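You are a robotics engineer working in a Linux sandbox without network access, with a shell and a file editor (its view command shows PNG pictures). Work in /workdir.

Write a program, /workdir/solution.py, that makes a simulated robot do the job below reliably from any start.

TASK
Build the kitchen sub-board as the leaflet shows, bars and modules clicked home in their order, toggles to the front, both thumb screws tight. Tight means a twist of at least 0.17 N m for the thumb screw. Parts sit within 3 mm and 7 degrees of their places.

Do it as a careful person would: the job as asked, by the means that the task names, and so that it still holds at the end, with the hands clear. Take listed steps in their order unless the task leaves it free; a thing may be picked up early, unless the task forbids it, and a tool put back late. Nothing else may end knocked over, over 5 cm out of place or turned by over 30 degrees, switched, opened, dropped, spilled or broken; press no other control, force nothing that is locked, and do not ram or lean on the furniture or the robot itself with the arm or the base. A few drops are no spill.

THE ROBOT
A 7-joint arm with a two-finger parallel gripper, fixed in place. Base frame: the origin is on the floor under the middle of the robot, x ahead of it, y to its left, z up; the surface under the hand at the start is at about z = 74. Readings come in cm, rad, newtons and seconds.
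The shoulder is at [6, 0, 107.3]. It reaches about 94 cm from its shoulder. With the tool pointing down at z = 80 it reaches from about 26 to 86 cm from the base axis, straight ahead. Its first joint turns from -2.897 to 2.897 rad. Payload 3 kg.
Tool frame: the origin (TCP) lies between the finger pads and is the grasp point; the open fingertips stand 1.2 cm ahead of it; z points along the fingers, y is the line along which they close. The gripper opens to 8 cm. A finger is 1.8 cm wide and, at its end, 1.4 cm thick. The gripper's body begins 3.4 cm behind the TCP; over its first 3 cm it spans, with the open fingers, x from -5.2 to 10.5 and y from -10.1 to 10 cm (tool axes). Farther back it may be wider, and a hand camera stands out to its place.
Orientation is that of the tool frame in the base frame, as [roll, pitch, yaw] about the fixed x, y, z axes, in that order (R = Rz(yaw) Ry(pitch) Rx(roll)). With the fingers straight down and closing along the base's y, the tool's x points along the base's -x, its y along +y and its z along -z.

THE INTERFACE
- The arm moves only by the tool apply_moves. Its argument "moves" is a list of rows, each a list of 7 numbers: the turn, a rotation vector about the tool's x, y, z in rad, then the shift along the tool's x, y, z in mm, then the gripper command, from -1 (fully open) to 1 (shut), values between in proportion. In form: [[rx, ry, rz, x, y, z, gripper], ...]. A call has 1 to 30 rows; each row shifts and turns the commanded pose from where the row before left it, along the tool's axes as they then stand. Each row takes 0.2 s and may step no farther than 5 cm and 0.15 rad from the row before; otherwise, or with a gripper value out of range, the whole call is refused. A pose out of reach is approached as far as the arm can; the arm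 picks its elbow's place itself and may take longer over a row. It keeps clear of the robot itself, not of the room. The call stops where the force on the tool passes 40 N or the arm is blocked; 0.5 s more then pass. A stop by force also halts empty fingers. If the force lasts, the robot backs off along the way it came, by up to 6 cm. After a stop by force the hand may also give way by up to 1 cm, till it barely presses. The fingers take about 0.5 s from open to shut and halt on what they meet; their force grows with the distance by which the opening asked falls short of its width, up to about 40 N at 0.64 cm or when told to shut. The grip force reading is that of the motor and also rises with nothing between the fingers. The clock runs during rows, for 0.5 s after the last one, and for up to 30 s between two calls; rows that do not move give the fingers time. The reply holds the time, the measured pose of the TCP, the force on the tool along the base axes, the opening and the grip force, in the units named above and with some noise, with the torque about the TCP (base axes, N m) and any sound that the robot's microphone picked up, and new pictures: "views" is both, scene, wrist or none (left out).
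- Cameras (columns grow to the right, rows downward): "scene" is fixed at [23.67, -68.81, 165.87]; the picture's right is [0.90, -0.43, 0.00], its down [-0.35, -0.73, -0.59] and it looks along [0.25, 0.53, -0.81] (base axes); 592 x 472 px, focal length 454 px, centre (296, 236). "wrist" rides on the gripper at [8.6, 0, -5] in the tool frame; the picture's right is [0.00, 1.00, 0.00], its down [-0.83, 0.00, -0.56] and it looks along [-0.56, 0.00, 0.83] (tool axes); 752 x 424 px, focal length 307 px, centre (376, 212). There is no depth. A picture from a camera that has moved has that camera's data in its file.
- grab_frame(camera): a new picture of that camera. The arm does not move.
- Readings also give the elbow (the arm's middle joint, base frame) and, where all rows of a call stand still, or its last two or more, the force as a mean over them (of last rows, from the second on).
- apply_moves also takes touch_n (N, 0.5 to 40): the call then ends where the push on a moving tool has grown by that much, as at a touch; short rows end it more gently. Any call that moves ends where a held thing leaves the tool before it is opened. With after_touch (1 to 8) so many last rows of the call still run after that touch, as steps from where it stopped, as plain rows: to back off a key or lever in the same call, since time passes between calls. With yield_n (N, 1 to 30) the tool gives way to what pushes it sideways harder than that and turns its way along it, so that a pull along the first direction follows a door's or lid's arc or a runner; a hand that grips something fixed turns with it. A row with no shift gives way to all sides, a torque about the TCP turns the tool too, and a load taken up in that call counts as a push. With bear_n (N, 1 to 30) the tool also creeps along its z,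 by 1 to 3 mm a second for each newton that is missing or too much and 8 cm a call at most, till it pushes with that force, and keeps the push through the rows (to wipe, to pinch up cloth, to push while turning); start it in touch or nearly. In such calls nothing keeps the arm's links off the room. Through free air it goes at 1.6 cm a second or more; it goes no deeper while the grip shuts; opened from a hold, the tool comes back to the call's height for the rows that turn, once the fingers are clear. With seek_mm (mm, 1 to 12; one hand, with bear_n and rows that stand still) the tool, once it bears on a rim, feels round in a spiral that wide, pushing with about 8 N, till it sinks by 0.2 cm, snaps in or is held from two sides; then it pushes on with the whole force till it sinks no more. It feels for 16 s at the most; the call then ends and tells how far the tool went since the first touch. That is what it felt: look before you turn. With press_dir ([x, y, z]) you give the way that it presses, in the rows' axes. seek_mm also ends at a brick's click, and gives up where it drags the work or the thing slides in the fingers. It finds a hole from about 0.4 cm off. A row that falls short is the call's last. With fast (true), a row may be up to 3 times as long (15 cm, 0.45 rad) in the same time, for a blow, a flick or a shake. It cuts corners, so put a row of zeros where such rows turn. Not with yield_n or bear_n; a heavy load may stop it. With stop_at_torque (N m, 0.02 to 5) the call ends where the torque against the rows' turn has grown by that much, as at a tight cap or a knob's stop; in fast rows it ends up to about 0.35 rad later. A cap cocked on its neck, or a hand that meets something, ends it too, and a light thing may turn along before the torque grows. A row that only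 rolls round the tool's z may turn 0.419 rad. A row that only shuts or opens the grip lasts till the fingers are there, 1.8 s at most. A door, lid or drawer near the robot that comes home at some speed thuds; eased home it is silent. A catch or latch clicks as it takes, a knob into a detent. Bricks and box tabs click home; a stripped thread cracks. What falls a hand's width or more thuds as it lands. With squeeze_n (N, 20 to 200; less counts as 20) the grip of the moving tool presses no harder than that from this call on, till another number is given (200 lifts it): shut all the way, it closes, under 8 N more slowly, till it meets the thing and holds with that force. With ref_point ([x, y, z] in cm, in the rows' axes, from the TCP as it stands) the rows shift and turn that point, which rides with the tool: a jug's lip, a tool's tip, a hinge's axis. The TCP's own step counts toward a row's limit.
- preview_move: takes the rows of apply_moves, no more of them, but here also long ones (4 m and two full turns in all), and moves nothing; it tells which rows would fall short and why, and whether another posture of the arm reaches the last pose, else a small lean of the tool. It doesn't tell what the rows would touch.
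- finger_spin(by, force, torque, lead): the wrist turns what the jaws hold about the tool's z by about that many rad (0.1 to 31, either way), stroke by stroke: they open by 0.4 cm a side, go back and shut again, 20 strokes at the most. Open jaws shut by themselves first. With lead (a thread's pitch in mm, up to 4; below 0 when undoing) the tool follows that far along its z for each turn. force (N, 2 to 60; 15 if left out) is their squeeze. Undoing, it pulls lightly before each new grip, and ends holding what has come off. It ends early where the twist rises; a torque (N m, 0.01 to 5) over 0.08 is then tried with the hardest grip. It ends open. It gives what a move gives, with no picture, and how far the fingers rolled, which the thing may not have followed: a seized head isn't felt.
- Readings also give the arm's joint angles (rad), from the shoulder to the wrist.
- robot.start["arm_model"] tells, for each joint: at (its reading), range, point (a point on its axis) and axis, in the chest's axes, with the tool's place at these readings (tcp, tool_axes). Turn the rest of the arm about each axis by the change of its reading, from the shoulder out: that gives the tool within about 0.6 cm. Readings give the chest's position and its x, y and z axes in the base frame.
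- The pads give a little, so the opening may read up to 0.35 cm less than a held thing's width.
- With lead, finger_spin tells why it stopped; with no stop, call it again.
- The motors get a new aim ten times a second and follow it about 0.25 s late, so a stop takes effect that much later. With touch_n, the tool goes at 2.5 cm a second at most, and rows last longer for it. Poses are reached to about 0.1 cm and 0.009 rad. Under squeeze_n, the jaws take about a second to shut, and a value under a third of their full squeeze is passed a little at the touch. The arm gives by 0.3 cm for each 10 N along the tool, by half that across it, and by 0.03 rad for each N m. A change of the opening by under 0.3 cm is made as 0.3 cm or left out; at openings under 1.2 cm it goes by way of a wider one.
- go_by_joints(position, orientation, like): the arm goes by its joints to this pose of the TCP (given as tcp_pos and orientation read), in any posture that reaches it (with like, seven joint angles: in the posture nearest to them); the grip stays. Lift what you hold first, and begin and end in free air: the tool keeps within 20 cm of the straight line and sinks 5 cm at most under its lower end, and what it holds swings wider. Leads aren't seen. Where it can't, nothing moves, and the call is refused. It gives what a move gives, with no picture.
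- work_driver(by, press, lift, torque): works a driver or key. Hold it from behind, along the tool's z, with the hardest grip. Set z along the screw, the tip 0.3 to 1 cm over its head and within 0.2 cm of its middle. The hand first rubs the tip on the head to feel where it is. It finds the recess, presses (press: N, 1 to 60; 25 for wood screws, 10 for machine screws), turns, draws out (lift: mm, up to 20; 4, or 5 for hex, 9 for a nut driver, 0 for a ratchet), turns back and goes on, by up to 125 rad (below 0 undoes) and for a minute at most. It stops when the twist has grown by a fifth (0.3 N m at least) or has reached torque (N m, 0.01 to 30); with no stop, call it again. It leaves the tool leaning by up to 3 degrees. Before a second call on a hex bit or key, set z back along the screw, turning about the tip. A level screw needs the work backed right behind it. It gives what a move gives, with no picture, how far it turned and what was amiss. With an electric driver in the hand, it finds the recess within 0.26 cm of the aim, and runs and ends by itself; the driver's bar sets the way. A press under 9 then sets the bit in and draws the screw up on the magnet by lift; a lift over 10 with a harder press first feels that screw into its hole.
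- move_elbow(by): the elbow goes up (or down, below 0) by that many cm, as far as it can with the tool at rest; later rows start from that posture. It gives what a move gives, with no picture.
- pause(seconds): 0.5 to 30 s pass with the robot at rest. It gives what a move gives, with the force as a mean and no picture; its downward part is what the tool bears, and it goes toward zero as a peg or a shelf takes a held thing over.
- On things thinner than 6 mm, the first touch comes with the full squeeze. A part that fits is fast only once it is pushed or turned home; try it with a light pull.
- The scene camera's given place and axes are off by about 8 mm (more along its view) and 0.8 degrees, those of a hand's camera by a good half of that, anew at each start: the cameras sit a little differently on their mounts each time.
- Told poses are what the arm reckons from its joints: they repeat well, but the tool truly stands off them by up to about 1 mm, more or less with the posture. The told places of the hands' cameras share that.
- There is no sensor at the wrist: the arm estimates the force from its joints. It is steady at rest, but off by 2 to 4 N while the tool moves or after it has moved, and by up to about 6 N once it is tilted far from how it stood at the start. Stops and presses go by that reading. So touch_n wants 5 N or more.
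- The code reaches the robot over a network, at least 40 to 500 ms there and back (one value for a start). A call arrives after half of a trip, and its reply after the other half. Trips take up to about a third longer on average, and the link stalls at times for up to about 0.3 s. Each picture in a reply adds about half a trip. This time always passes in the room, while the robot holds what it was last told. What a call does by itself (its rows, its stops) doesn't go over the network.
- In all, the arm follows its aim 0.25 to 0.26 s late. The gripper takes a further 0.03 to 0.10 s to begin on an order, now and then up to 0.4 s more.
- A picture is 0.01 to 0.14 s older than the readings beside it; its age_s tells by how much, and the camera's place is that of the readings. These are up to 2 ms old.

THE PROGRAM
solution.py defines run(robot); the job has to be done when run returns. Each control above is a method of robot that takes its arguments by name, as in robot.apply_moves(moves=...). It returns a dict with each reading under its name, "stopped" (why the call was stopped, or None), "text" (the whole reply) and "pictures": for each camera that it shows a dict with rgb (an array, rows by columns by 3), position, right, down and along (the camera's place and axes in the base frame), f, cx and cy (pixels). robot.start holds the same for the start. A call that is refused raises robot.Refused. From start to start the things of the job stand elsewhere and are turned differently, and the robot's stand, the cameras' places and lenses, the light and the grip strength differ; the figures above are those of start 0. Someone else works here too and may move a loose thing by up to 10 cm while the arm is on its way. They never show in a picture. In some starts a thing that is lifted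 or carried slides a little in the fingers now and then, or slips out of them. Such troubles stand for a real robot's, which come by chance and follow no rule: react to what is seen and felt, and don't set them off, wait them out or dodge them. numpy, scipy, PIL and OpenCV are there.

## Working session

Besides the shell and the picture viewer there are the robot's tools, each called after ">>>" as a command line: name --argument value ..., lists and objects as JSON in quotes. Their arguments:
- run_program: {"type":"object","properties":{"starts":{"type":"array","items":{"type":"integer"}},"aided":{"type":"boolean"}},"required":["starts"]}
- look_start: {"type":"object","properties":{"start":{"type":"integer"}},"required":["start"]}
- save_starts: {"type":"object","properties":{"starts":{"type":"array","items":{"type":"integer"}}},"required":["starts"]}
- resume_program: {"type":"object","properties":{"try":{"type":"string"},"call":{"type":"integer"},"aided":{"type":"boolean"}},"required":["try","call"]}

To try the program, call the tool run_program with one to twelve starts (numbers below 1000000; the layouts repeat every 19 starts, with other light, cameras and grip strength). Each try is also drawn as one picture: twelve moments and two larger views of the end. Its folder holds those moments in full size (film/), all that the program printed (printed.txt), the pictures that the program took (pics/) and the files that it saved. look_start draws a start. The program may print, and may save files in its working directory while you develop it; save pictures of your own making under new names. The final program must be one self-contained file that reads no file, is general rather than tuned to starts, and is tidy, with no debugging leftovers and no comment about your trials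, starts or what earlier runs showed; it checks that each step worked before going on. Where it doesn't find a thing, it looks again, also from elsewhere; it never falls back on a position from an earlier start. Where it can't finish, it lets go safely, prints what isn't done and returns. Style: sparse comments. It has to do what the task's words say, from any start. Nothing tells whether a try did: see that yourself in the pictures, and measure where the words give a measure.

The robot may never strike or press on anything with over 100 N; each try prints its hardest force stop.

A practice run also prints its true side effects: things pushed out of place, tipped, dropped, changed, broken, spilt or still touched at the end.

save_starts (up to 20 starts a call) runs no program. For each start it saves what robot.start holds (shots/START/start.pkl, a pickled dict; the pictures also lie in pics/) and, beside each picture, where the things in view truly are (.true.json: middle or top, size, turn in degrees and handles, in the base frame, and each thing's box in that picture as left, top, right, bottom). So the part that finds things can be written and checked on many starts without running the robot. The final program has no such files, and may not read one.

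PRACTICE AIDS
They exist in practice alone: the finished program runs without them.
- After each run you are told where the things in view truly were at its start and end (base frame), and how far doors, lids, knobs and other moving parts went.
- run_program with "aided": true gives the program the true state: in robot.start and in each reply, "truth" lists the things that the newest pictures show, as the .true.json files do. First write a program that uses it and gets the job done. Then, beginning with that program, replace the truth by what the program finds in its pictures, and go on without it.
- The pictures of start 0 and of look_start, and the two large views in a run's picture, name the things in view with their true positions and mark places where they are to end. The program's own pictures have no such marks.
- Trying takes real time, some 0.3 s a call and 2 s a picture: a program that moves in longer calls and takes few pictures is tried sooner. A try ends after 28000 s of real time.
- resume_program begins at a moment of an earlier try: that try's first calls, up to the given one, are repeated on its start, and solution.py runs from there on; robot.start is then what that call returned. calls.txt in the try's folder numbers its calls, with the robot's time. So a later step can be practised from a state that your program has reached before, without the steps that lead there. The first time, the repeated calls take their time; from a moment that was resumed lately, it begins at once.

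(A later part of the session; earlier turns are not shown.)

```bash
cd /workdir; cat dev/e_arm.py dev/g_job.py
```

```text
# ---------------------------------------------------------------- room for the hand

class Blocks:
    """Oriented boxes, each with the thing it belongs to."""

    def __init__(self, bodies, owners=None):
        parts = [(carry(T, (s.lo + s.hi)[:s.solids] / 2), np.tile(T[:3, :3], (s.solids, 1, 1)),
                  (s.hi - s.lo)[:s.solids] / 2) for s, T in bodies]
        self.centre, self.axes, self.half = (np.concatenate(k) for k in zip(*parts))
        self.owners = [o for (s, _), o in zip(bodies, owners or bodies) for _ in range(s.solids)]

    def placed(self, poses):
        poses = np.asarray(poses).reshape(-1, 4, 4)
        axes = poses[:, None, :3, :3] @ self.axes
        centre = self.centre @ poses[:, :3, :3].transpose(0, 2, 1) + poses[:, None, :3, 3]
        return centre, axes, (np.abs(axes) @ self.half[..., None])[..., 0]

    def heights(self, poses):
        centre, _, extent = self.placed(poses)
        return (centre - extent)[..., 2] - TABLE

    def gaps(self, poses, other, horizon=2.0):
        """For each pose of these boxes, the gap to each of the other boxes (at most `horizon`)."""
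        centre, axes, extent = self.placed(poses)
        other_extent = other.placed(np.eye(4))[2][0]
        out = np.full((len(centre), len(other.centre)), horizon)
        near = np.flatnonzero(((other.centre + other_extent > (centre - extent).min((0, 1)) - horizon)
                               & (other.centre - other_extent < (centre + extent).max((0, 1)) + horizon)).all(1))
        close = np.ones(centre.shape[:2] + near.shape, bool)
        for a in range(3):
            close &= (np.abs(centre[..., a, None] - other.centre[near, a])
                      < extent[..., a, None] + other_extent[near, a] + horizon)
        k, i, j = np.nonzero(close)
        j = near[j]
        R = axes[k, i].transpose(0, 2, 1) @ other.axes[j]
        t = np.einsum('nab,na->nb', axes[k, i], other.centre[j] - centre[k, i])
        a, b, spread = self.half[i], other.half[j], np.abs(R)
        gap = np.maximum((np.abs(t) - a - np.einsum('nab,nb->na', spread, b)).max(1, initial=-99),
                         (np.abs(np.einsum('nab,na->nb', R, t)) - b - np.einsum('nab,na->nb', spread, a)).max(1, initial=-99))
        for m, n in itertools.product(range(3), repeat=2):
            m1, m2, n1, n2 = (m + 1) % 3, (m + 2) % 3, (n + 1) % 3, (n + 2) % 3
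            length = np.hypot(R[:, m1, n], R[:, m2, n])
            apart = (np.abs(t[:, m2] * R[:, m1, n] - t[:, m1] * R[:, m2, n]) - a[:, m1] * spread[:, m2, n]
                     - a[:, m2] * spread[:, m1, n] - b[:, n1] * spread[:, m, n2] - b[:, n2] * spread[:, m, n1])
            gap = np.maximum(gap, np.where(length > 0.05, apart / np.maximum(length, 0.05), -99))
        np.minimum.at(out, (k, j), gap)
        return out

    def distances(self, points):
        local = np.einsum('jab,nja->njb', self.axes, points[:, None] - self.centre)
        return np.linalg.norm(np.maximum(np.abs(local) - self.half, 0), axis=2)


def finger_shape(opening, closed=None):
    """The fingers at that opening, or all the room they sweep as they shut to `closed`."""
    outer, inner = opening / 2, (opening if closed is None else closed) / 2
    return Shape(both(lambda s: [(-0.9, 0.9, inner * s, (outer + 1.42) * s, -0.75, 1.2, OTHER),
                                 (-1.0, 1.0, inner * s, (outer + 2.0) * s, -1.8, -0.75, OTHER),
                                 (-1.05, 1.05, inner * s, (outer + 2.65) * s, -3.5, -1.8, OTHER)]))


CAMERA = pose((8.6, 0, -5), np.array([[0, -0.8272, -0.5619], [1, 0, 0], [0, -0.5619, 0.8272]]))
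PALM = [(Shape([(-2.3, 2.3, -10.2, 10.1, -5.2, -3.4, OTHER), (-3.2, 3.2, -10.4, 10.2, -13, -5.2, OTHER),
                (-5.2, 0, -1.7, 1.7, -8.3, -4.3, OTHER), (2.5, 8, -0.7, 0.7, -10.2, -6.3, OTHER),
                (-4.6, 4.6, -9, 9, -16, -11, OTHER), (-5.2, 5.2, -5.2, 5.2, -28, -16, OTHER)]), np.eye(4)),
        (Shape([(-1.6, 1.6, -1.4, 1.4, -1.4, 1.4, OTHER)]), pose((8.75, 0, -6.3), CAMERA[:3, :3]))]


def hand_blocks(opening, closed=None):
    return Blocks([(finger_shape(opening, closed), np.eye(4))] + PALM)


# ---------------------------------------------------------------- the arm

class Kinematics:
    def __init__(self, start):
        model = start['arm_model']
        chest = pose(start['chest position'], np.array(start['chest axes'], float).T)
        self.zero, self.limits = np.array(model['at']), np.array(model['range'])
        self.points = carry(chest, model['point'])
        self.axes = np.array([unit(chest[:3, :3] @ axis) for axis in model['axis']])
        self.tool = chest @ pose(model['tcp'], rot(rotvec(np.array(model['tool_axes']).T)))
        self.shoulder = self.points[0]

    def forward(self, q):
        """Tool poses, and a point and the axis of each joint, for rows of joint angles."""
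        R, p = np.tile(np.eye(3), (len(q), 1, 1)), np.zeros((len(q), 3))
        points, axes = [], []
        for angle, point, axis in zip((q - self.zero).T, self.points, self.axes):
            points.append(R @ point + p), axes.append(R @ axis)
            R = R @ rot(angle[:, None] * axis)
            p = points[-1] - R @ point
        T = np.tile(np.eye(4), (len(q), 1, 1))
        T[:, :3, :3], T[:, :3, 3] = R, p
        return T @ self.tool, np.stack(points, 1), np.stack(axes, 1)

    def solve(self, goals, seeds, rounds=40):
        """Joint angles for the goals, and how easily each is reached (below 0: not at all)."""
        goals, q = np.asarray(goals), np.array(seeds, float)
        freedom = np.array([1, 1, 0.3, 1, 1, 1, 1])
        for k in range(rounds + 1):
            T, points, axes = self.forward(q)
            error = np.c_[(goals - T)[:, :3, 3] / 40, rotvec(goals[:, :3, :3] @ T[:, :3, :3].transpose(0, 2, 1))]
            size = np.linalg.norm(error, axis=1)
            if k == rounds or size.max() < 2e-4:
                break
            J = np.concatenate([np.cross(axes, T[:, None, :3, 3] - points) / 40, axes], 2) * freedom[:, None]
            square = J.transpose(0, 2, 1) @ J + (2e-4 + 0.05 * size ** 2)[:, None, None] * np.eye(6)
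            step = freedom * (J @ np.linalg.solve(square, error[..., None]))[..., 0]
            q += step / np.maximum(1, np.abs(step).max(1) / 0.4)[:, None]
            q = np.clip(q, self.limits[:, 0], self.limits[:, 1])
            q[:, 3] = np.maximum(q[:, 3], 0.5)
        ease = np.minimum(q - self.limits[:, 0], self.limits[:, 1] - q)
        ease[:, 3] = np.minimum(ease[:, 3], q[:, 3] - 0.5)
        return q, np.where(size < 2e-3, ease.min(1), -1.0)

    def postures(self, goals):
        """The same, from the arm's usual elbow-up posture."""
        goals = np.asarray(goals).reshape(-1, 4, 4)
        wrist = goals[:, :3, 3] - 21 * goals[:, :3, 2] - self.shoulder
        azimuth = np.arctan2(wrist[:, 1], wrist[:, 0])
        axis = np.cross(goals[:, :3, 2], -Z)
        lean = np.arccos(np.clip(-goals[:, 2, 2], -1, 1))
        level = rot(axis / (np.linalg.norm(axis, axis=1)[:, None] + 1e-9) * lean[:, None]) @ goals[:, :3, :3]
        seeds = np.tile([0, 0.3, 0, 1.9, 0, 0.95, 0], (len(goals), 1))
        centre = self.limits[6].mean()
        seeds[:, 0] = azimuth
        seeds[:, 6] = centre + wrap(azimuth - np.arctan2(-level[:, 1, 0], -level[:, 0, 0]) - centre)
        return self.solve(goals, seeds)

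    def limbs(self, q):
        """Centres of balls of about 7 cm radius along the forearm."""
        points = self.forward(q)[1]
        return np.stack([points[:, 3] + (points[:, 4] - points[:, 3]) * k for k in (0, 0.4, 0.7, 1)], 1)


def between(A, B, share):
    return pose(A[:3, 3] + share * (B - A)[:3, 3], A[:3, :3] @ rot(share * rotvec(A[:3, :3].T @ B[:3, :3])))


def line(A, B, step=4.5, turn=0.14):
    n = max(1, int(np.ceil(max(np.linalg.norm((B - A)[:3, 3]) / step, angle_between(A, B) / turn))))
    return [between(A, B, (k + 1) / n) for k in range(n)]


GIVE = 0.02


class Arm:
    """The robot's controls in terms of poses. `aim` is the commanded pose, `T` the measured one."""

    def __init__(self, robot):
        self.robot = robot
        self.model = Kinematics(robot.start)
        self.mount = np.eye(4)
        self.asked = 8.0
        self.clicks = 0
        self.read(robot.start)
        self.aim = self.T

    def read(self, reply):
        self.reply = reply
        self.T = pose(reply['tcp_pos'], Rotation.from_euler('xyz', reply['orientation']).as_matrix())
        self.q, self.force = np.array(reply['joint angles']), np.array(reply['wrist_force'])
        self.width, self.stopped = reply['grip_width'], reply['stopped']
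        self.clicks += any(sound in str(reply.get('heard')) for sound in ('snap', 'click'))

    def send(self, poses, **options):
        rows, last = [], self.aim
        for T in poses:
            step = inv(last) @ T
            rows.append([float(v) for v in (*rotvec(step[:3, :3]), *(10 * step[:3, 3]), 1 - self.asked / 4)])
            last = T
        first = self.aim
        self.read(self.robot.apply_moves(moves=rows, **options))
        text = self.reply['text']
        if "on the row's line" in text:
            self.aim = min((between(a, b, share) for a, b in zip([first] + poses, poses) for share in np.linspace(0, 1, 9)),
                           key=lambda T: np.linalg.norm((T - self.T)[:3, 3]) + 5 * angle_between(T, self.T))
        elif self.stopped or 'out of reach' in text:
            self.aim = self.T
        elif 'bear_n' in options:
            self.aim = shifted(last, last[:3, 2] * ((self.T - last)[:3, 3] @ last[:3, 2] + GIVE * options['bear_n']))
        else:
            self.aim = last
        return not self.stopped

    def follow(self, poses, step=4.5, turn=0.14, **options):
        """Moves through the poses; False if something stopped it."""
        rows = []
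        for T in poses:
            rows += line(rows[-1] if rows else self.aim, T, step, turn)
        for k in range(0, len(rows), 30):
            if not self.send(rows[k:k + 30], **options):
                return False
            if self.aim is self.T and k + 30 < len(rows):
                return False
        return True

    def error(self, T):
        """Shift and turn from the measured pose to `T`."""
        return (T - self.T)[:3, 3], rotvec(T[:3, :3] @ self.T[:3, :3].T)

    def nudge(self, by, **options):
        return self.follow([shifted(self.aim, by)], **options)

    def settle(self, T, within=0.035):
        """Corrects the aim until the measured pose is `T`."""
        for k in range(5):
            shift, turn = self.error(T)
            if max(np.linalg.norm(shift[:2]), abs(shift[2]) / 3, 5 * np.linalg.norm(turn)) < within:
                break
            gain = 0.6 if np.linalg.norm(shift) < 0.15 else 0.9
            aim = pose(self.aim[:3, 3] + gain * shift, rot(gain * turn) @ self.aim[:3, :3])
            self.follow([aim, aim], step=0.3, turn=0.03)

    def jaws(self, opening, **options):
        self.asked = float(np.clip(opening, 0, 8))
        self.send([self.aim] * 2, **options)

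    def look(self):
        self.send([self.aim] * 2, views='wrist')
        view = View(self.reply['pictures']['wrist'], self.mount, self.T)
        view.opening = self.width
        view.hide_fingers(0.15 if self.mount[:3, 3].any() else 0.7)
        return view


def aim_camera(target, distance, azimuth, elevation, raised=0.12):
    """The tool pose whose camera looks at the target, which then shows a little above the picture's middle."""
    along = np.array([np.cos(azimuth) * np.cos(elevation), np.sin(azimuth) * np.cos(elevation), -np.sin(elevation)])
    right = np.array([-np.sin(azimuth), np.cos(azimuth), 0])
    axes = np.array([right, np.cross(along, right), along]).T
    return pose(target + distance * (raised * axes[:, 1] - along), axes) @ inv(CAMERA)


# ---------------------------------------------------------------- the job

# Where the camera looks in the case's frame (x, y), from which side and how steeply (degrees).
HIGH_VIEWS = [(0, 3, 90, 75), (20, 0, 90, 75), (38, 0, 90, 75), (27, 0, 160, 60), (0, 5, 160, 55), (-24, 5, 160, 55),
              (-44, 5, 160, 62), (-42, 2, 90, 75), (-22, 2, 90, 75), (-38, 5, 30, 80), (-24, 5, 20, 58),
              (0, 5, 20, 55), (27, 0, 20, 62), (-26, -5, -70, 65)]
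CLOSE_VIEWS = [(0, -1, 90, 60, 22), (-3, -3, 170, 55, 24), (0, -3, 90, 85, 26), (3, -3, 10, 55, 24), (0, -2, 90, 42, 30)]


class Job:
    def __init__(self, robot):
        self.arm = Arm(robot)
        self.things = []
        self.planner = Planner(self.arm.model, self.things)
        self.case = self.held = self.hold = None

    def scene(self, *apart):
        return [thing.body for thing in self.things if thing not in apart]

    # ------------------------------------------------------------ getting about

    def load(self):
        """The hand and what it holds."""
        bodies = [(finger_shape(max(self.arm.width, self.arm.asked)), np.eye(4))] + PALM
        return Blocks(bodies + ([(self.held.shape, self.hold)] if self.held else []))

    def raised(self, T, height=CRUISE):
        return shifted(T, Z * max(0.0, height - self.load().heights(T).min()))

    def route(self, stops, height):
        """Poses that lead by the joints from over here to over the last stop; None if one is out of reach."""
        model = self.arm.model
        here, stops = self.raised(self.arm.aim, height), [self.raised(T, height) for T in stops]
        q, ease = model.postures(stops)
        if ease.min() < 0.03:
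            return None
        q = np.vstack([model.solve([here], [self.arm.q])[0], q])
        q = np.vstack([np.linspace(a, b, int(np.abs(b - a).max() / 0.08) + 2)[1:] for a, b in zip(q, q[1:])])
        path = [here] + [self.raised(T, height) for T in model.forward(q)[0][:-1]] + stops[-1:]
        blocks = self.planner.obstacles(self.held)
        tall = Blocks([thing.body for thing in self.things if thing.kind in (LEAFLET, CASE)])
        clear = self.load().gaps(path[1:-1] or path, blocks, 2).min() > 1.2
        return path if clear and tall.distances(model.limbs(q).reshape(-1, 3)).min() > 8 else None

    def travel(self, goal):
        """Goes up, across and down to a pose."""
        arm = self.arm
        middle = between(arm.aim, goal, 0.5)
        inward = unit((arm.model.shoulder - middle[:3, 3]) * (1, 1, 0))
        for height, via in itertools.product((CRUISE, 14, 18, 23, 29), (0, 8, 16)):
            path = self.route([shifted(middle, via * inward)] * (via > 0) + [goal], height)
            if path:
                break
        else:
            raise Trouble('no free way')
        for leg in (path[:1], path[1:], [goal]):
            if any(np.abs(T - arm.aim).max() > 0.01 for T in leg) and not arm.follow(leg):
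                raise Trouble('stopped on the way: %s' % arm.stopped)

    # ------------------------------------------------------------ looking round

    def within_reach(self, T):
        for _ in range(12):
            if self.arm.model.postures(T)[1][0] > 0.12:
                return T
            outward = (T[:3, 3] - self.arm.model.shoulder) * (1, 1, 0)
            T = shifted(T, unit(outward) * (2 if np.linalg.norm(outward) < 50 else -2))
        return None

    def high_view(self, point, azimuth, elevation):
        T = aim_camera(point, 38 / np.sin(elevation), azimuth, elevation)
        T = self.within_reach(shifted(T, Z * max(0, TABLE + 31.5 - T[2, 3])))
        if T is None:
            return []
        self.travel(T)
        return [self.arm.look()]

    def find_case(self):
        arm = self.arm
        view = View(arm.reply['pictures']['scene'], np.eye(4))
        guesses = Plan([view], pose((35, 10, TABLE)), (70, 85), 0.4).guesses(CASE, np.eye(4), 1)
        if not guesses:
            raise Trouble('the case is not in sight')
        self.case = Thing(CASE, refine(CASE.shape, guesses[0][1], [view], reaches=(5, 3, 2))[0])
        self.case.fitted = True
        self.things.append(self.case)

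    def survey(self):
        arm = self.arm
        self.find_case()
        case = self.case
        arm.follow([self.raised(arm.aim, 32)])
        high = []
        for x, y, side, steep in HIGH_VIEWS:
            high += self.high_view(carry(case.T, (x, y, 0)), heading(case.T[:, 0]) + np.radians(side), np.radians(steep))
        far = views_of(high, case.T[:3, 3], 5)
        guesses = Plan(far, case.T, (22, 18), 0.3).guesses(CASE, np.eye(4), 1)
        case.T = calibrate(guesses[0][1] if guesses else case.T, far, arm.mount, (10, 7, 4, 2))[0]
        leaflet, support = find_leaflet(case.T, high)
        if support < 0.4:
            raise Trouble('the leaflet is not in sight')
        self.things.append(Thing(LEAFLET, leaflet))
        close = []
        for x, y, side, steep, distance in CLOSE_VIEWS:
            self.travel(aim_camera(carry(case.T, (x, y, 2)), distance, heading(case.T[:, 0]) + np.radians(side), np.radians(steep)))
            close.append(arm.look())
        case.T, support = calibrate(case.T, far + close, arm.mount, (5, 3, 1.5, 1.5))
        note('case', support, case.T[:3, 3], arm.mount[:3, 3])  # dev
        if support < 0.45:
            raise Trouble('the case could not be measured')
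        for view in high + close:
            view.hide_fingers(0.15)
        plan = Plan(high + close, case.T @ pose((-5, 3, 0)), (70, 36), 0.2)
        self.planner.spots = plan.spots()
        off = ~ndimage.binary_dilation(plan.table(), iterations=8)
        for kind in LOOSE:
            for _, T in search(kind, plan, self.scene(), kind.count, off):
                if kind.alike is not None:
                    T = facing(kind, T, plan.views, self.scene())[0]
                self.things.append(Thing(kind, T))
        perched = [t.T for t in self.things if t.kind is SCREW and t.shape.lowest(t.T) > TABLE + 0.4]
        block = find_block(perched, plan.views, self.scene())[0]
        if block is not None:
            self.things.append(Thing(BLOCK, block))
        note('found', len(self.things))  # dev
```

```bash
cd /workdir; cat dev/f_plan.py; cat dev/t9.py dev/core.py dev/ds.py
```

```text
# ---------------------------------------------------------------- choosing grips

CRUISE, RELEASE = 10.8, 0.5
LIFT = pose(Z) - np.eye(4)


class Grips:
    """Tool poses in a kind's frame that give a good hold on one of its pinches, with their costs."""

    def __init__(self, kind, pinch):
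        lo, hi = np.sort(np.reshape(pinch[:6], (3, 2)), axis=1).T
        across = np.eye(3)[pinch[6]]
        self.width = float((hi - lo) @ across)
        lines = [[(a + b) / 2] if k else np.linspace(a - 0.9, b + 0.9, 15 if b - a > 1.5 else 21) for a, b, k in zip(lo, hi, across)]
        spots = np.array(list(itertools.product(*lines)))
        pad = np.array(list(itertools.product(np.linspace(-0.82, 0.82, 11), [0], np.linspace(-0.66, 1.11, 11))))
        poses, costs = [], []
        for turn, side in itertools.product(np.arange(24) * np.pi / 12, (-1, 1)):
            ahead = rot(across * turn) @ np.roll(across, 1)
            R = np.c_[np.cross(side * across, ahead), side * across, ahead]
            points = spots[:, None] + pad @ R.T
            touching = ((points > lo) & (points < hi)).all(2)
            area = 3.5 * touching.mean(1)
            centre = touching @ pad / np.maximum(touching.sum(1), 1)[:, None]
            lever = np.linalg.norm(np.cross(spots + centre @ R.T - kind.shape.middle, across), axis=1)
            cost = 2.5 * np.exp(-area) + 0.1 * lever + 0.4 * np.abs(centre[:, 0]) + 0.1 * np.abs(centre[:, 2] - 0.2)
            for k in np.flatnonzero(area > (0.6 if kind.shape.radius > 2.5 else 0.3)):
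                poses.append(pose(spots[k], R)), costs.append(cost[k])
        own = Blocks([(kind.shape, np.eye(4))])
        free = hand_blocks(self.width + 1.2, self.width + 0.4).gaps(poses, own, 0.3).min(1) > 0.15
        self.poses, self.costs = np.array(poses)[free], np.array(costs)[free]


@functools.lru_cache(None)
def grips_of(kind):
    return [Grips(kind, pinch) for pinch in kind.pinches]


def tilts(poses):
    return np.arccos(np.clip(-poses[:, 2, 2], -1, 1))


def table_cost(poses, width):
    """The cost of these tool poses over a bare table."""
    cost = np.full(len(poses), np.inf)
    fair = np.flatnonzero((tilts(poses) < 1.1) & (np.abs(poses[:, 2, 1]) < 0.72))
    heights = hand_blocks(width + 1.2).heights(poses[fair])
    room = np.minimum(heights[:, :6].min(1, initial=9), heights[:, 6:].min(1, initial=9) - 0.3)
    lean = 0.5 * tilts(poses[fair]) ** 2 + 2 * np.abs(poses[fair, 2, 1])
    cost[fair] = np.where(room > 0.12, lean + np.maximum(0.35 - room, 0) * 2, np.inf)
    return cost


class Rest:
    """A way to rest on the table: how often a thing must then be set down anew until it stands upright,
    and a few grips (tool poses and widths) that lead on."""

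    def __init__(self, T):
        self.T, self.steps, self.onward = shifted(T, Z * TABLE), 0 if T[2, 2] > 0.99 else 9, []


@functools.lru_cache(None)
def rests_of(kind):
    rests = [Rest(T) for T in kind.rests()]
    ways = list(itertools.product(kind.same, grips_of(kind)))
    costs = {rest: [table_cost(rest.T @ S @ g.poses, g.width) for S, g in ways] for rest in rests}
    for steps in range(3):
        goals = [rest for rest in rests if rest.steps == steps]
        for rest in (rest for rest in rests if goals and rest.steps == 9):
            options = {}
            for k, (S, g) in enumerate(ways):
                cost = g.costs + costs[rest][k] + np.min([costs[goal][k % len(kind.pinches)] for goal in goals], 0)
                for j in np.argsort(-cost)[np.isinf(cost).sum():]:
                    T = rest.T @ S @ g.poses[j]
                    key = tuple(np.round(T[:3, :3].ravel(), 1))
                    if cost[j] < options.get(key, (np.inf,))[0]:
                        options[key] = cost[j], shifted(T, -Z * TABLE), g.width
            rest.onward = [option[1:] for option in sorted(options.values(), key=lambda o: o[0])[:4]]
            rest.steps = steps + 1 if options else 9
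    # A screw stands only in a hole.
    return [rest for rest in rests if rest.steps < 9 and not (kind is SCREW and rest.steps == 0)]


class Move:
    """Take the thing, which lies at `source`, by the tool pose `grip` in its frame."""

    def __init__(self, thing, source, grip, width, opening):
        self.thing, self.source, self.grip, self.width, self.opening = thing, source, grip, width, opening
        self.final, self.blockers, self.shun = False, [], None


class Planner:
    def __init__(self, model, things):
        self.model, self.things = model, things
        self.spots = np.zeros((0, 3))

    def obstacles(self, *apart):
        rest = [thing for thing in self.things if thing not in apart]
        return Blocks([thing.body for thing in rest], rest)

    def gaps(self, poses, opening, width, blocks):
        """The gaps to all blocks while the hand comes straight down to each pose and shuts."""
        hand, gaps = hand_blocks(opening, width), np.inf
        for height in (0, 1.5, 4, 8):
            gaps = np.minimum(gaps, hand.gaps(poses + height * LIFT, blocks, 0.8))
        return gaps

    def passes(self, poses, opening, body):
        """Whether the open hand can go straight up from each pose without brushing what it held."""
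        hand, own = hand_blocks(opening), Blocks([body])
        return np.all([hand.gaps(poses + height * LIFT, own, 0.3).min(1) > 0.12 for height in (0.8, 2, 4)], 0)

    def reach_cost(self, poses):
        q, ease = self.model.postures(poses)
        leaflet = Blocks([thing.body for thing in self.things if thing.kind is LEAFLET])
        room = leaflet.distances(self.model.limbs(q).reshape(-1, 3)).reshape(len(q), -1).min(1)
        cost = np.where((ease > 0.08) & (room > 8), 2 * np.maximum(0.35 - ease, 0), np.inf)
        fair = np.flatnonzero(np.isfinite(cost))
        if len(fair):
            cost[fair[self.model.solve(poses[fair] + CRUISE * LIFT, q[fair], 20)[1] < 0.04]] = np.inf
        return cost

    def ranked(self, thing, price):
        """Batches of the ways to take a thing, cheapest first; `price` adds what the grips cost later on."""
        batches = []
        for S, grips in itertools.product(thing.kind.same, grips_of(thing.kind)):
            source = thing.T @ S
            cost = grips.costs + table_cost(source @ grips.poses, grips.width)
            ids = np.flatnonzero(np.isfinite(cost))
            if len(ids):
                cost = cost[ids] + price(grips.poses[ids], grips.width)
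                order = np.argsort(cost)[:np.isfinite(cost).sum()]
                batches += [(cost[k], source, grips.poses[ids[k]], grips.width)
                            for k in np.array_split(order, len(order) // 150 + 1) if len(k)]
        return sorted(batches, key=lambda batch: batch[0][0])

    def best(self, thing, price, fits=None, blocked=False):
        """The cheapest way to take a thing. With `blocked`, loose things may be in the way at a cost."""
        blocks, least, best = self.obstacles(thing), np.inf, None
        loose = np.array([blocked and not o.fitted and o.kind in LOOSE[:-1] for o in blocks.owners])
        for cost, source, grips, width in self.ranked(thing, price):
            if cost[0] >= least:
                break
            if fits:
                cost = cost + fits(grips, width)
            for margin, extra in ((1.2, 0.0), (0.7, 0.6)):
                ids = np.flatnonzero(cost + extra < least)
                if not len(ids):
                    continue
                poses = source @ grips[ids]
                gaps = self.gaps(poses, width + margin, width, blocks)
                room = gaps[:, ~loose].min(1) * self.passes(poses, width + margin, thing.body)
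                hits = [{blocks.owners[j] for j in np.flatnonzero(loose & (row < 0.3))} for row in gaps]
                total = np.where(room > 0.15, cost[ids] + extra + np.maximum(0.7 - room, 0) * 1.5, np.inf)
                total += [sum(2 + o.shape.radius / 4 for o in hit) for hit in hits]
                fair = np.flatnonzero(total < least)
                if len(fair):
                    total = total[fair] + self.reach_cost(poses[fair])
                    if total.min() < least:
                        least, k = total.min(), fair[total.argmin()]
                        best = Move(thing, source, grips[ids[k]], width, width + margin)
                        best.blockers = sorted(hits[k], key=self.things.index)
        return best

    def fit_cost(self, thing, poses, width):
        """The cost of these tool poses for letting go of a thing at its place."""
        room = self.gaps(poses, width + RELEASE, width, self.obstacles(thing)).min(1)
        cost = np.where(room > 0, 3 * np.maximum(0.3 - room, 0), np.inf)
        if np.isfinite(cost).any():
            cost[room > 0] += self.reach_cost(poses[room > 0])
        return cost

    def direct(self, thing, goal):
        """A move that brings a thing to its place in one go, with the camera over the free end of the rail."""
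        def price(grips, _):
            poses = goal @ grips
            side = 0.2 * (1 - poses[:, :3, 0] @ goal[:3, 0]) * (thing.shape.high[1] > 2)
            return np.where(tilts(poses) < FITS[thing.kind].lean, tilts(poses) + side, np.inf)

        move = self.best(thing, price, lambda grips, width: self.fit_cost(thing, goal @ grips, width))
        if move:
            move.final = True
        return move

    def rest_costs(self, kind, grips, width):
        return np.array([table_cost(rest.T @ grips, width) + 4 * rest.steps for rest in rests_of(kind)])

    def free_spots(self, thing, shun):
        blocks = self.obstacles(thing)
        tops = blocks.centre[:, 2] + blocks.placed(np.eye(4))[2][0, :, 2] - TABLE
        spots, edge = self.spots[:, :2], self.spots[:, 2]
        points = np.c_[spots, np.full(len(spots), TABLE)]
        apart = np.minimum(blocks.distances(points + Z), blocks.distances(points + 3 * Z)) - thing.shape.radius
        crowd = (np.maximum(np.clip(2.5 * tops, 5, 13) - apart, 0)).max(1)
        radius = np.linalg.norm(spots - self.model.shoulder[:2], axis=1)
        cost = 0.4 * crowd + 0.1 * np.maximum(np.abs(radius - 56) - 10, 0) + 0.1 * np.maximum(14 - edge, 0)
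        cost += 0.01 * np.linalg.norm(points - thing.middle, axis=1)
        if shun is not None:
            cost += 0.3 * np.maximum(22 - np.linalg.norm(points - shun, axis=1), 0)
        cost[(apart.min(1) < 1) | (edge < thing.shape.radius + 3)] = np.inf
        best = np.argsort(cost)[:min(40, np.isfinite(cost).sum())]
        return points[best], cost[best]

    def resting_place(self, thing, grip, width, shun=None):
        """Where to set a thing down, as nearly upright as the grip allows and handy for the next grip."""
        points, spot_costs = self.free_spots(thing, shun)
        frames = np.array([flat(*point, turn) for point in points for turn in np.arange(16) * np.pi / 8])
        blocks, costs = self.obstacles(thing), self.rest_costs(thing.kind, grip[None], width)[:, 0]

        def hand_cost(poses, width):
            room = self.gaps(poses, width + 1.2, width, blocks).min(1)
            return np.where(room > 0.2, 3 * (0.8 - room) + self.reach_cost(poses), np.inf)

        for k in np.argsort(costs)[:np.isfinite(costs).sum() * (len(points) > 0)]:
            rest = rests_of(thing.kind)[k]
            goals = frames @ shifted(rest.T, -Z * TABLE)
            poses = goals @ grip
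            outward = poses[:, :2, 3] - self.model.shoulder[:2]
            outward /= np.linalg.norm(outward, axis=1)[:, None]
            cost = np.repeat(spot_costs, 16) + hand_cost(poses, width)
            cost += ((0.3 * poses[:, :2, 0] - 0.5 * poses[:, :2, 2]) * outward).sum(1)
            fair = np.argsort(cost)[:min(200, np.isfinite(cost).sum())]
            if len(fair):
                onward = np.min([hand_cost(frames[fair] @ T, w) for T, w in rest.onward] + [np.full(len(fair), 6)], 0)
                return goals[fair[(cost[fair] + onward).argmin()]]
        return None

    def aside(self, thing, shun=None):
        """A move that takes a thing to set it down elsewhere, or first whatever is in the way of that."""
        def price(grips, width):
            return self.rest_costs(thing.kind, grips, width).min(0)

        for _ in range(4):
            move = self.best(thing, price) or self.best(thing, price, blocked=True)
            if not move or not move.blockers:
                break
            shun, thing = thing.middle, move.blockers[0]
        if move and not move.blockers and self.resting_place(thing, move.grip, move.width, shun) is not None:
            move.shun = shun
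            return move
        return None
from ds import *
import time
def world(s):
    f = 'cal/W%d.pkl' % s
    if not os.path.exists(f):
        d = survey(s); pl = Plan(d['views'], d['case'] @ pose((-5, 3, 0)), (70, 36), 0.2)
        pickle.dump(({k: v for k, v in d['start'].items() if k != 'pictures'}, d['case'], pl.spots()), open(f, 'wb'))
    start, case, spots = pickle.load(open(f, 'rb'))
    things = [Thing(CASE, case), Thing(LEAFLET, pickle.load(open('cal/L%d.pkl' % s, 'rb')))] + [Thing(KIND[n], P) for n, P in pickle.load(open('cal/F%d.pkl' % s, 'rb'))]
    P = Planner(Kinematics(start), things); P.spots = spots
    return P, case
def upname(T): u = T[2, :3]; return ('-' if u.sum() < 0 else '') + 'xyz'[np.abs(u).argmax()] + ('' if np.abs(u).max() > 0.95 else '~')
if __name__ == '__main__':
  for s in map(int, sys.argv[1:]):
    P, case = world(s); t = time.time(); out = []
    for kind, place in leaflet_steps():
        thing = min((x for x in P.things if x.kind is kind and not x.fitted), key=lambda x: np.linalg.norm(x.middle - P.model.shoulder)); txt = []
        for k in range(5):
            m = P.direct(thing, case @ place) or P.aside(thing)
            if m: m.goal = case @ place if m.final else P.resting_place(m.thing, m.grip, m.width, m.shun)
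            if m is None: txt.append('NONE'); break
            if not m.final or kind in (SCREW, COVER) and tilts(np.array([m.goal @ m.grip]))[0] > 0.1: txt.append('%s%s>%s %.1f%s %.0f/%.0f' % ('' if m.thing is thing else '[%s]' % m.thing.kind.name[:4], upname(m.source), 'F' if m.final else upname(m.goal), m.width, '' if m.opening - m.width > 1 else '!', *np.degrees(tilts(np.array([m.source, m.goal]) @ m.grip))))
            m.thing.T = m.goal
            if m.final: break
        if s < 0: print(kind.name, m and (place @ m.grip)[:3, 3] - place[:3, 3], m and (place @ m.grip)[:3, 0], m and m.width)
        thing.T = case @ place; thing.fitted = True
        if txt: out.append(kind.name[:2] + kind.name[-3:] + ': ' + ', '.join(txt))
    print(s, ' | '.join(out), '%.0fs' % (time.time() - t), flush=True)
from vw import *
import os
_src=''.join(open(_f).read() for _f in sorted(glob.glob('/workdir/dev/[a-z]_*.py'))); open('/tmp/all%d.py' % (os.getpid() % 4),'w').write(_src); exec(compile(_src, '/tmp/all%d.py' % (os.getpid() % 4), 'exec'))
def note(*a): print(*a)
def keep(*a): pass
np.set_printoptions(precision=2,suppress=True,linewidth=170)
def overlay(v,items,s=2,crop=False,g=1.0):
    im=cv2.resize(cv2.convertScaleAbs(v.rgb[...,::-1],alpha=g),None,fx=s,fy=s,interpolation=cv2.INTER_CUBIC); al=[np.zeros((0,2))]
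    for sh,T in items:
        m=v.match(sh,T,[i for i in items if i[1] is not T],2); uv=v.project(carry(T,m.points)); al.append(uv)
        for p,w in zip(uv,m.weight): cv2.circle(im,tuple(np.round(((p+0.5)*s-0.5)*16).astype(int)),9,(0,255,0) if w>0.15 else (255,0,255),-1,cv2.LINE_AA,4)
    al=np.vstack(al)
    if crop and len(al):
        a=np.maximum((al.min(0)-12)*s,0).astype(int);b=((al.max(0)+12)*s).astype(int); im=im[a[1]:b[1],a[0]:b[0]]
    return im
from core import *
def survey(s):
    d = pickle.load(open(glob.glob('/workdir/runs/00[5-8]_start%d/survey.pkl' % s)[0], 'rb'))
    mount = np.eye(4)
    if os.path.exists('/workdir/dev/cal/%d.pkl' % s):
        mount, d['case'] = pickle.load(open('/workdir/dev/cal/%d.pkl' % s, 'rb'))
    vs = []
    for p, T, w in d['data']:
        v = View(p, mount, T); v.opening = w; v.hide_fingers(0.15 if mount[:3, 3].any() else 0.7); vs.append(v)
    d['views'] = vs; d['mount'] = mount
    return d
NAMES = {'cable grommet': GROMMET, 'board cover': COVER, 'ten amp breaker': C10, 'twenty amp breaker': C20, 'sixteen amp breaker': C16, 'thirty-two amp breaker': C32,
         'blank module': BLANK, 'main switch module': MAIN, 'safety switch module': SAFETY, 'surge arrester carrier': CARRIER, 'surge cartridge': CARTRIDGE, 'neutral bar': NEUTRAL, 'earth bar': EARTH}
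KIND = {k.name: k for k in LOOSE + [BLOCK, CASE, LEAFLET]}
def crop(v, p, half, size=300, items=()):
    u = v.project(p); r = half * 307 / np.linalg.norm(v.camera[:3, 3] - p); k = size / 2 / r
    im = cv2.warpAffine(np.ascontiguousarray(v.rgb[..., ::-1]), np.array([[k, 0, size / 2 - k * u[0]], [0, k, size / 2 - k * u[1]]]), (size, size), flags=cv2.INTER_CUBIC)
    for sh, T in items:
        m = v.match(sh, T, [], 2)
        for q, w in zip(v.project(carry(T, m.points)), m.weight): cv2.circle(im, tuple(np.round(((q - u) * k + size / 2) * 16).astype(int)), 12, (0, 255, 0) if w > 0.15 else (255, 0, 255), -1, cv2.LINE_AA, 4)
    return im
```

```bash
cd /workdir; cat dev/h_work.py; cat dev/x3.py; cat dev/sv.py; ls runs
```

```text
    # ------------------------------------------------------------ taking

    def relook(self, thing, views, rise=1e-5):
        """Fits a thing anew where it is thought to be; gives the merit of the fit."""
        others = self.scene(thing)
        T, support = refine(thing.shape, thing.T, views, others, (6, 3, 2, 1.5), (1, 1, rise, 1e-6, 1e-6, 0.3))
        merit = support * agreement(thing.shape, T, views, others)
        note('relook', thing.kind.name, merit, 10 * (T - thing.T)[:3, 3], np.degrees(angle_between(T, thing.T)))  # dev
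        if merit > 0.25:
            thing.T = T
        return merit

    def in_hand(self):
        """Measures how the thing sits between the fingers."""
        arm, thing = self.arm, self.held
        view = arm.look()
        T, support = refine(thing.shape, arm.T @ self.hold, [view], self.scene(thing), (8, 4, 2, 1.5),
                            (0.2, 0.03, 0.1, 0.004, 0.08, 0.004), arm.T)
        change = inv(arm.T) @ T @ inv(self.hold)  # dev
        note('in hand', support, 10 * change[:3, 3], np.degrees(rotvec(change[:3, :3])))  # dev
        keep('hand', view, [(thing.shape, T), self.case.body])  # dev
        if np.linalg.norm((T - arm.T @ self.hold)[:3, 3]) > 0.15 or thing.kind is not GROMMET:
            self.hold = inv(arm.T) @ T
        return view, support

    def take(self, move):
        arm, thing = self.arm, move.thing
        thing.T = move.source
        arm.asked = 8
        self.travel(self.raised(thing.T @ move.grip))
        views = [arm.look()]
        self.relook(thing, views)
        arm.asked = move.opening
        grasp = thing.T @ move.grip
        arm.follow([self.raised(grasp)])
        arm.settle(self.raised(grasp), 0.1)
        arm.nudge((grasp - self.raised(grasp))[:3, 3], step=0.5, touch_n=8)
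        views.append(arm.look())
        self.relook(thing, views, 0.1)
        keep('grasp', views[-1], [thing.body])  # dev
        grasp = thing.T @ move.grip
        arm.settle(grasp, 0.08)
        arm.jaws(move.width - 0.5)
        hold = inv(arm.T) @ thing.T
        off = hold @ move.grip
        note('width', arm.width, arm.reply['finger_force'], 'off', 10 * off[:3, 3], np.degrees(rotvec(off[:3, :3])))  # dev
        self.held, self.hold = thing, pose(off[:3, 3] * (1, 0, 1), rot(rotvec(off[:3, :3]) * Y)) @ inv(move.grip)
        arm.nudge(Z * 2, step=1)

    def release(self, opening):
        arm, thing = self.arm, self.held
        thing.T = arm.T @ self.hold
        self.held = None
        arm.jaws(opening)

    def put_down(self, move):
        arm = self.arm
        self.travel(self.raised(move.goal @ inv(self.hold)))
        self.in_hand()
        goal = move.goal @ inv(self.hold)
        arm.follow([shifted(goal, Z * 0.8)])
        arm.settle(shifted(goal, Z * 0.8), 0.06)
        arm.nudge(-Z * 1.1, step=0.12, touch_n=6)
        note('down', 10 * (arm.T - goal)[:3, 3], arm.force, bool(arm.stopped))  # dev
        self.release(move.width + 1.2)
        move.thing.T = move.goal
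        arm.nudge(Z * 3, step=1)

    # ------------------------------------------------------------ fitting

    def insert(self, move, place):
        arm, thing, case = self.arm, move.thing, self.case
        entry, side, force = FITS.get(thing.kind, (0.98, 0.4, 27))

        clicks = arm.clicks

        def tool(height, aside=0.0):
            return case.T @ shifted(place, (aside, 0, height)) @ inv(self.hold)

        def where(what):  # dev
            note(what, 10 * (inv(case.T @ place) @ arm.T @ self.hold)[:3, 3], 'F', arm.force @ case.T[:3, :3], 'clicks', arm.clicks, (arm.stopped or '')[:60])  # dev

        self.travel(self.raised(tool(0, side)))
        arm.settle(self.raised(tool(0, side)), 0.1)
        arm.nudge((tool(entry + 0.35, side) - self.raised(tool(0, side)))[:3, 3], step=0.5, touch_n=8)
        where('low')  # dev
        view, _ = self.in_hand()
        T, support = refine(CASE.shape, case.T, [view], self.scene(case, thing) + [(thing.shape, arm.T @ self.hold)],
                            (3, 2, 1.5), (0.1, 0.1, 0.05, 1e-4, 1e-4, 0.002))
        note('case', support, 10 * (T - case.T)[:3, 3] @ T[:3, :3])  # dev
        case.T = T
        arm.settle(tool(entry + 0.35))
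        where('over')  # dev
        arm.nudge(-Z * (entry + 0.6), step=0.15, touch_n=10)
        where('touch')  # dev
        if (arm.T - tool(0))[2, 3] > entry - 0.25 - 0.4 * (thing.kind is GROMMET):
            arm.send([arm.aim] * 2, bear_n=force, seek_mm=3)
            where('seek')  # dev
        arm.asked = 0
        arm.send([arm.aim] * 8, bear_n=force)
        where('press')  # dev
        print(arm.reply['text'].split('\n')[-1]) if 'chest' not in arm.reply['text'].split('\n')[-1] else 0  # dev
        arm.nudge(Z * GIVE * force)
        self.release(move.width + RELEASE)
        thing.T, thing.fitted = case.T @ place, True
        arm.follow([self.raised(arm.aim)], step=1)
        if thing.kind in PRESS and arm.clicks == clicks:
            self.press(thing, PRESS[thing.kind])
        view = arm.look()
        T, support = refine(thing.shape, thing.T, [view], self.scene(thing), (6, 3, 2, 1.5), (0.1, 0.1, 0.3, 0.02, 0.02, 0.02))
        note('after', support, 10 * (inv(thing.T) @ T)[:3, 3])  # dev
        keep('after', view, [thing.body, case.body])  # dev

    def press(self, thing, spot):
        """Pushes a part home with the shut fingertips."""
        arm, clicks = self.arm, self.arm.clicks
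        down = [turned(pose(Z * 1.2, rot(Z * turn) @ rot(X * np.pi)), Y * lean, 0 * Z)
                for turn in np.arange(4) * np.pi / 2 for lean in (0, 0.1)]
        poses = np.array([thing.T @ shifted(T, spot) for T in down])
        room = self.planner.gaps(poses, 0, 0, self.planner.obstacles(thing)).min(1)
        cost = self.planner.reach_cost(poses) - 5 * np.minimum(room, 0.4) + tilts(poses) + [0.2 * angle_between(T, arm.T) for T in poses]
        T = poses[cost.argmin()]
        note('press', room, cost.argmin())  # dev
        arm.asked = 0
        self.travel(self.raised(T))
        arm.settle(self.raised(T), 0.06)
        arm.nudge((T - self.raised(T))[:3, 3] + Z * 0.8, step=0.5, touch_n=8)
        arm.nudge(-Z * 1.0, step=0.15, touch_n=8)
        for force in (27, 30):
            arm.send([arm.aim] * 8, bear_n=force)
            note(force, 10 * (inv(T) @ arm.T)[:3, 3], arm.force, arm.clicks, arm.reply.get('heard'))  # dev
            if arm.clicks > clicks:
                break
        arm.follow([self.raised(arm.aim)], step=1)

    def step(self, kind, place):
        goal = self.case.T @ place
        thing = min((t for t in self.things if t.kind is kind and not t.fitted), key=lambda t: np.linalg.norm(t.middle - goal[:3, 3]))
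        for _ in range(6):
            move = self.planner.next_move(thing, goal, 0.6 if kind is COVER else 0.1, goal[:3, 0] if kind.shape.high[1] > 2 else None)
            if not move:
                raise Trouble('no way to take the %s' % kind.name)
            note('==', move.thing.kind.name, move.final, move.grip[:3, 3], move.width)  # dev
            self.take(move)
            if move.final:
                return self.insert(move, place)
            self.put_down(move)
def main(robot):
    job = restore('020', 71); arm = job.arm; kind, place = leaflet_steps()[-2]
    tool = lambda h: job.case.T @ shifted(place, Z * h) @ inv(job.hold)
    def where(what): note(what, 10 * (inv(job.case.T @ place) @ arm.T @ job.hold)[:3, 3], 'F', arm.force, arm.reply['moment'][2], arm.width, (arm.stopped or '')[:50], arm.reply.get('heard'), arm.reply.get('fingers rolled'))
    def truth(): robot.grab_frame(camera='wrist'); print([t for t in robot.truth if 'thumb' in t['name'] and t['centre'][2] > 79])
    arm.nudge(-Z * 1.7, step=0.15, touch_n=6); where('touch')
    if (arm.T - tool(0))[2, 3] > 0.68: arm.send([arm.aim] * 2, bear_n=6, seek_mm=3); where('seek')
    truth()
    for k in range(4):
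        arm.read(robot.finger_spin(by=31, force=15, torque=0.2, lead=0.6)); where('spin')
        if arm.stopped: break
    truth()
    for t in (0.2, 0.25, 0.3, 0.4, 0.5, 0.7, 1.0):
        arm.read(robot.finger_spin(by=2, force=40, torque=t)); where(t); robot.grab_frame(camera='wrist'); print([t['yaw'] for t in robot.truth if 'thumb' in t['name'] and t['centre'][2] > 79])
from core import *
KINDS = {k.name: k for k in LOOSE + [BLOCK, CASE, LEAFLET]}
def loadv(f):
    d = pickle.load(open(f, 'rb'))
    v = View(dict(rgb=d['rgb'], right=X, down=Y, along=Z, position=0 * X, f=d['f'], cx=376, cy=212), d['mount'], d['tool']); v.opening = d['opening']; v.hide_fingers(0.15)
    return v, [(KINDS[n].shape, T) for n, T in d['items']]
if __name__ == '__main__':
    # usage: run pattern[,pattern] [half-size px] [scale] [raw]
    fs = sorted(f for p in sys.argv[2].split(',') for f in glob.glob('/workdir/runs/%s*/v*%s*.pkl' % (sys.argv[1], p))); ims = []
    h = int(sys.argv[3]) if len(sys.argv) > 3 else 110; s = float(sys.argv[4]) if len(sys.argv) > 4 else 2
    for f in fs[:12]:
        v, items = loadv(f); im = overlay(v, [] if len(sys.argv) > 5 else items, s)
        u = np.clip(v.project(carry(items[0][1], items[0][0].middle)), (h, min(h, 212)), (752 - h, 424 - min(h, 212)))
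        ims.append(lab(im[int((u[1] - min(h, 212)) * s):int((u[1] + min(h, 212)) * s), int((u[0] - h) * s):int((u[0] + h) * s)], os.path.basename(f)[1:-4] if len(fs) < 2 else f.split('/')[-2][4:] + ' ' + os.path.basename(f)[1:-4]))
    sheet(ims, min(len(ims), max(1, int(1400 / (2 * h * s)))))
002_start0
003_start0
004_start0
005_start8
006_start0
006_start1
006_start2
007_start10
007_start11
007_start3
007_start4
007_start5
007_start6
007_start7
007_start9
008_start12
008_start13
008_start14
008_start15
008_start16
008_start17
008_start18
009_start1
010_start1
011_start1
012_start1
013_start1
014_start1
015_start1
016_start1
017_start1
018_start1
019_start1
020_start20
021_start20
```

View /workdir/start0/pics/000_scene.png

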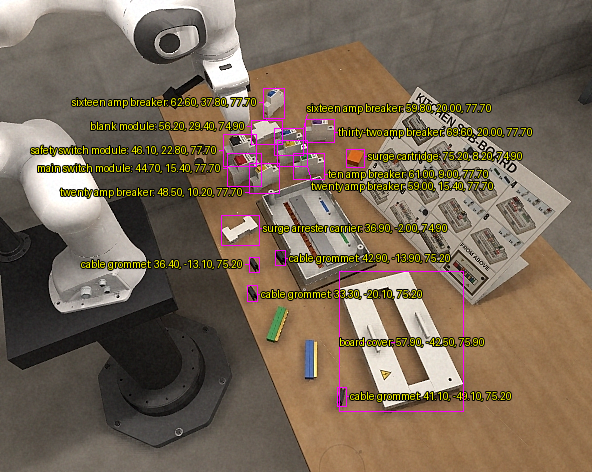

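```bash
cd /workdir/dev; export OMP_NUM_THREADS=1 OPENBLAS_NUM_THREADS=1; (python t9.py 0 3 4 12 > /tmp/a.txt 2>&1 &) ; python t9.py 8 15 18 > /tmp/b.txt 2>&1; sleep 20; cat /tmp/a.txt /tmp/b.txt; cat vw.py; cat t6.py
```

```text
0 nebar: -y>x 2.4 30/60, x>z 1.4 60/30 | eabar: -y>x 2.4 30/60, x>z 1.4 60/30 | suier: x>z 1.8 45/45 | sudge: x>x 4.5 0/0, x>z 4.5 30/60 | blule: x>z 4.5 45/45 10s
3 eabar: y>x 2.4 30/60, x>z 1.4 60/30 | satch: x>z 4.5 30/60 | suier: x>x 1.8 0/0, x>z 1.8 30/60 | sudge: x>x 4.5 0/0, x>z 4.5 30/60 | blule: NONE 5s
4 nebar: -y>x 2.4 30/60, x>z 1.4 60/30 | suier: x>x 1.8 0/0, x>z 1.8 45/45 | sudge: NONE | blule: z>z 1.7 15/15 4s
12 nebar: y>x 2.4 30/60, x>z 1.4 60/30 | suier: x>x 1.8 30/30, x>z 1.8 30/60 | sudge: x>z 4.5 30/60 | 32ker: z>z 1.7 30/30 | 16ker: z>z 1.7 15/15 | 16ker: z>z 1.7 30/30 | blule: z>z 1.7 15/15 | cover: z>F 5.9 15/15 | threw: NONE 6s
8 nebar: -y>x 2.4 30/60, x>z 1.4 60/30 | match: x>x 4.5 15/15, x>z 4.5 45/45 | suier: x>z 1.8 45/45 | sudge: x>x 4.5 15/15, x>z 4.5 30/60 10s
15 suier: x>z 1.8 45/45 | sudge: x>x 4.5 0/0, x>z 4.5 30/60 | blule: x>x 4.5 0/0, x>z 4.5 30/60 | threw: NONE 5s
18 suier: x>x 1.8 30/30, x>z 1.8 45/45 | sudge: -x>z 4.5 30/60 | blule: x>x 4.5 15/15, x>z 4.5 30/60 | threw: NONE 3s
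import pickle, cv2, numpy as np, sys, glob
def load(run, n):
    d = glob.glob('/workdir/runs/%03d_*' % run)[0]
    return pickle.load(open('%s/%s.pkl' % (d, n if isinstance(n, str) else 'p%02d' % n), 'rb'))
def bgr(d): return np.ascontiguousarray(d['pic']['rgb'][..., ::-1])
def sheet(ims, cols, path='/workdir/v/t.png', s=1):
    h = max(i.shape[0] for i in ims); w = max(i.shape[1] for i in ims)
    ims = [cv2.copyMakeBorder(i, 0, h - i.shape[0], 0, w - i.shape[1], 0) for i in ims]
    while len(ims) % cols: ims.append(np.zeros_like(ims[0]))
    im = np.vstack([np.hstack(ims[i:i + cols]) for i in range(0, len(ims), cols)])
    if s != 1: im = cv2.resize(im, None, fx=s, fy=s, interpolation=cv2.INTER_CUBIC if s > 1 else cv2.INTER_AREA)
    cv2.imwrite(path, im)
def lab(im, t):
    im = im.copy(); cv2.putText(im, str(t), (4, 16), 0, 0.5, (0, 255, 255), 1); return im
from scipy.spatial.transform import Rotation as Rot
def cam(v, h):
    p = v['pic']; Rc = Rot.from_matrix(np.array([p['right'], p['down'], p['along']]).T).as_matrix()
    return np.array(p['position']) + Rc @ h[:3], Rc @ Rot.from_rotvec(h[3:6]).as_matrix()
def ray(v, h, uv):
    p, R = cam(v, h); r = R @ np.array([(uv[0] - 375.5) / 307, (uv[1] - 211.5) / 307, 1]); return p, r / np.linalg.norm(r)
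def tri(obs, h, run=3):
    A = np.zeros((3, 3)); b = np.zeros(3)
    for n, uv in obs:
        p, r = ray(load(run, n), h, uv); M = np.eye(3) - np.outer(r, r); A += M; b += M @ p
    return np.linalg.solve(A, b)
def onz(n, uv, z, h, run=3):
    p, r = ray(load(run, n), h, uv); return p + r * (z - p[2]) / r[2]
def ortho(v, h, o, ex, ey, w, hh, s):
    p, R = cam(v, h); K = np.array([[307, 0, 375.5], [0, 307, 211.5], [0, 0, 1]])
    H = K @ R.T @ np.c_[np.array(ex) / s, np.array(ey) / s, np.array(o) - p]
    return cv2.warpPerspective(bgr(v), H, (int(w * s), int(hh * s)), flags=cv2.WARP_INVERSE_MAP | cv2.INTER_CUBIC)
from ds import *
import time
for s in map(int, sys.argv[1:]):
    d = survey(s); vs = d['views']; T = d['case']; t = time.time()
    L = pickle.load(open('cal/L%d.pkl' % s, 'rb'))
    pl = Plan(vs, T @ pose((-5, 3, 0)), (70, 36), 0.2)
    scene = [(CASE.shape, T), (LEAFLET.shape, L)]
    off = ~ndimage.binary_dilation(pl.table(), iterations=8); out = []; res = []
    for kind in LOOSE:
        f = search(kind, pl, scene, kind.count, off); txt = []
        for k, (merit, P) in enumerate(f):
            m = carry(P, kind.shape.middle); up = P[2, :3]
            err = min([np.linalg.norm(m - t['centre']) for t in d['truth'] if NAMES.get(t['name']) is kind] + [99])
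            if k < kind.count:
                P, vote = facing(kind, P, vs, scene) if kind.alike is not None else (P, 999); txt += ['v%.1f' % vote] if vote < 99 else []
                txt += ['Y%.0f' % np.degrees(wrap(heading(P[:, 0]) - np.radians(t['yaw']))) for t in d['truth'] if NAMES[t['name']] is kind and kind is BLANK and up[2] > 0.9][:1]
                scene.append((kind.shape, P)); res.append((kind.name, P))
                txt.append('%.2f' % merit + ('' if up[2] > 0.9 else ('-' if up.sum() < 0 else '') + 'xyz'[np.abs(up).argmax()]) + ('!%.1f' % err if 0.35 < err < 99 else '') + ('@%.1f' % (m[2] - 75.3) if kind is SCREW else ''))
            else: txt.append('(%.2f)' % merit)
        if kind in (NEUTRAL, SCREW, GROMMET) or len(f) < kind.count or '!' in ''.join(txt): out.append(kind.name[:2] + kind.name[-2:] + ' ' + ' '.join(txt))
    B, sup = find_block([P for n, P in res if n == 'thumb screw' and P[2, 2] > 0.9 and P[2, 3] > 74.4], vs, scene); out.append('block %.2f' % sup); res += [('screw block', B)] if B is not None else []
    print(s, '; '.join(out), '%.0fs' % (time.time() - t))
    pickle.dump(res, open('cal/F%d.pkl' % s, 'wb'))
```

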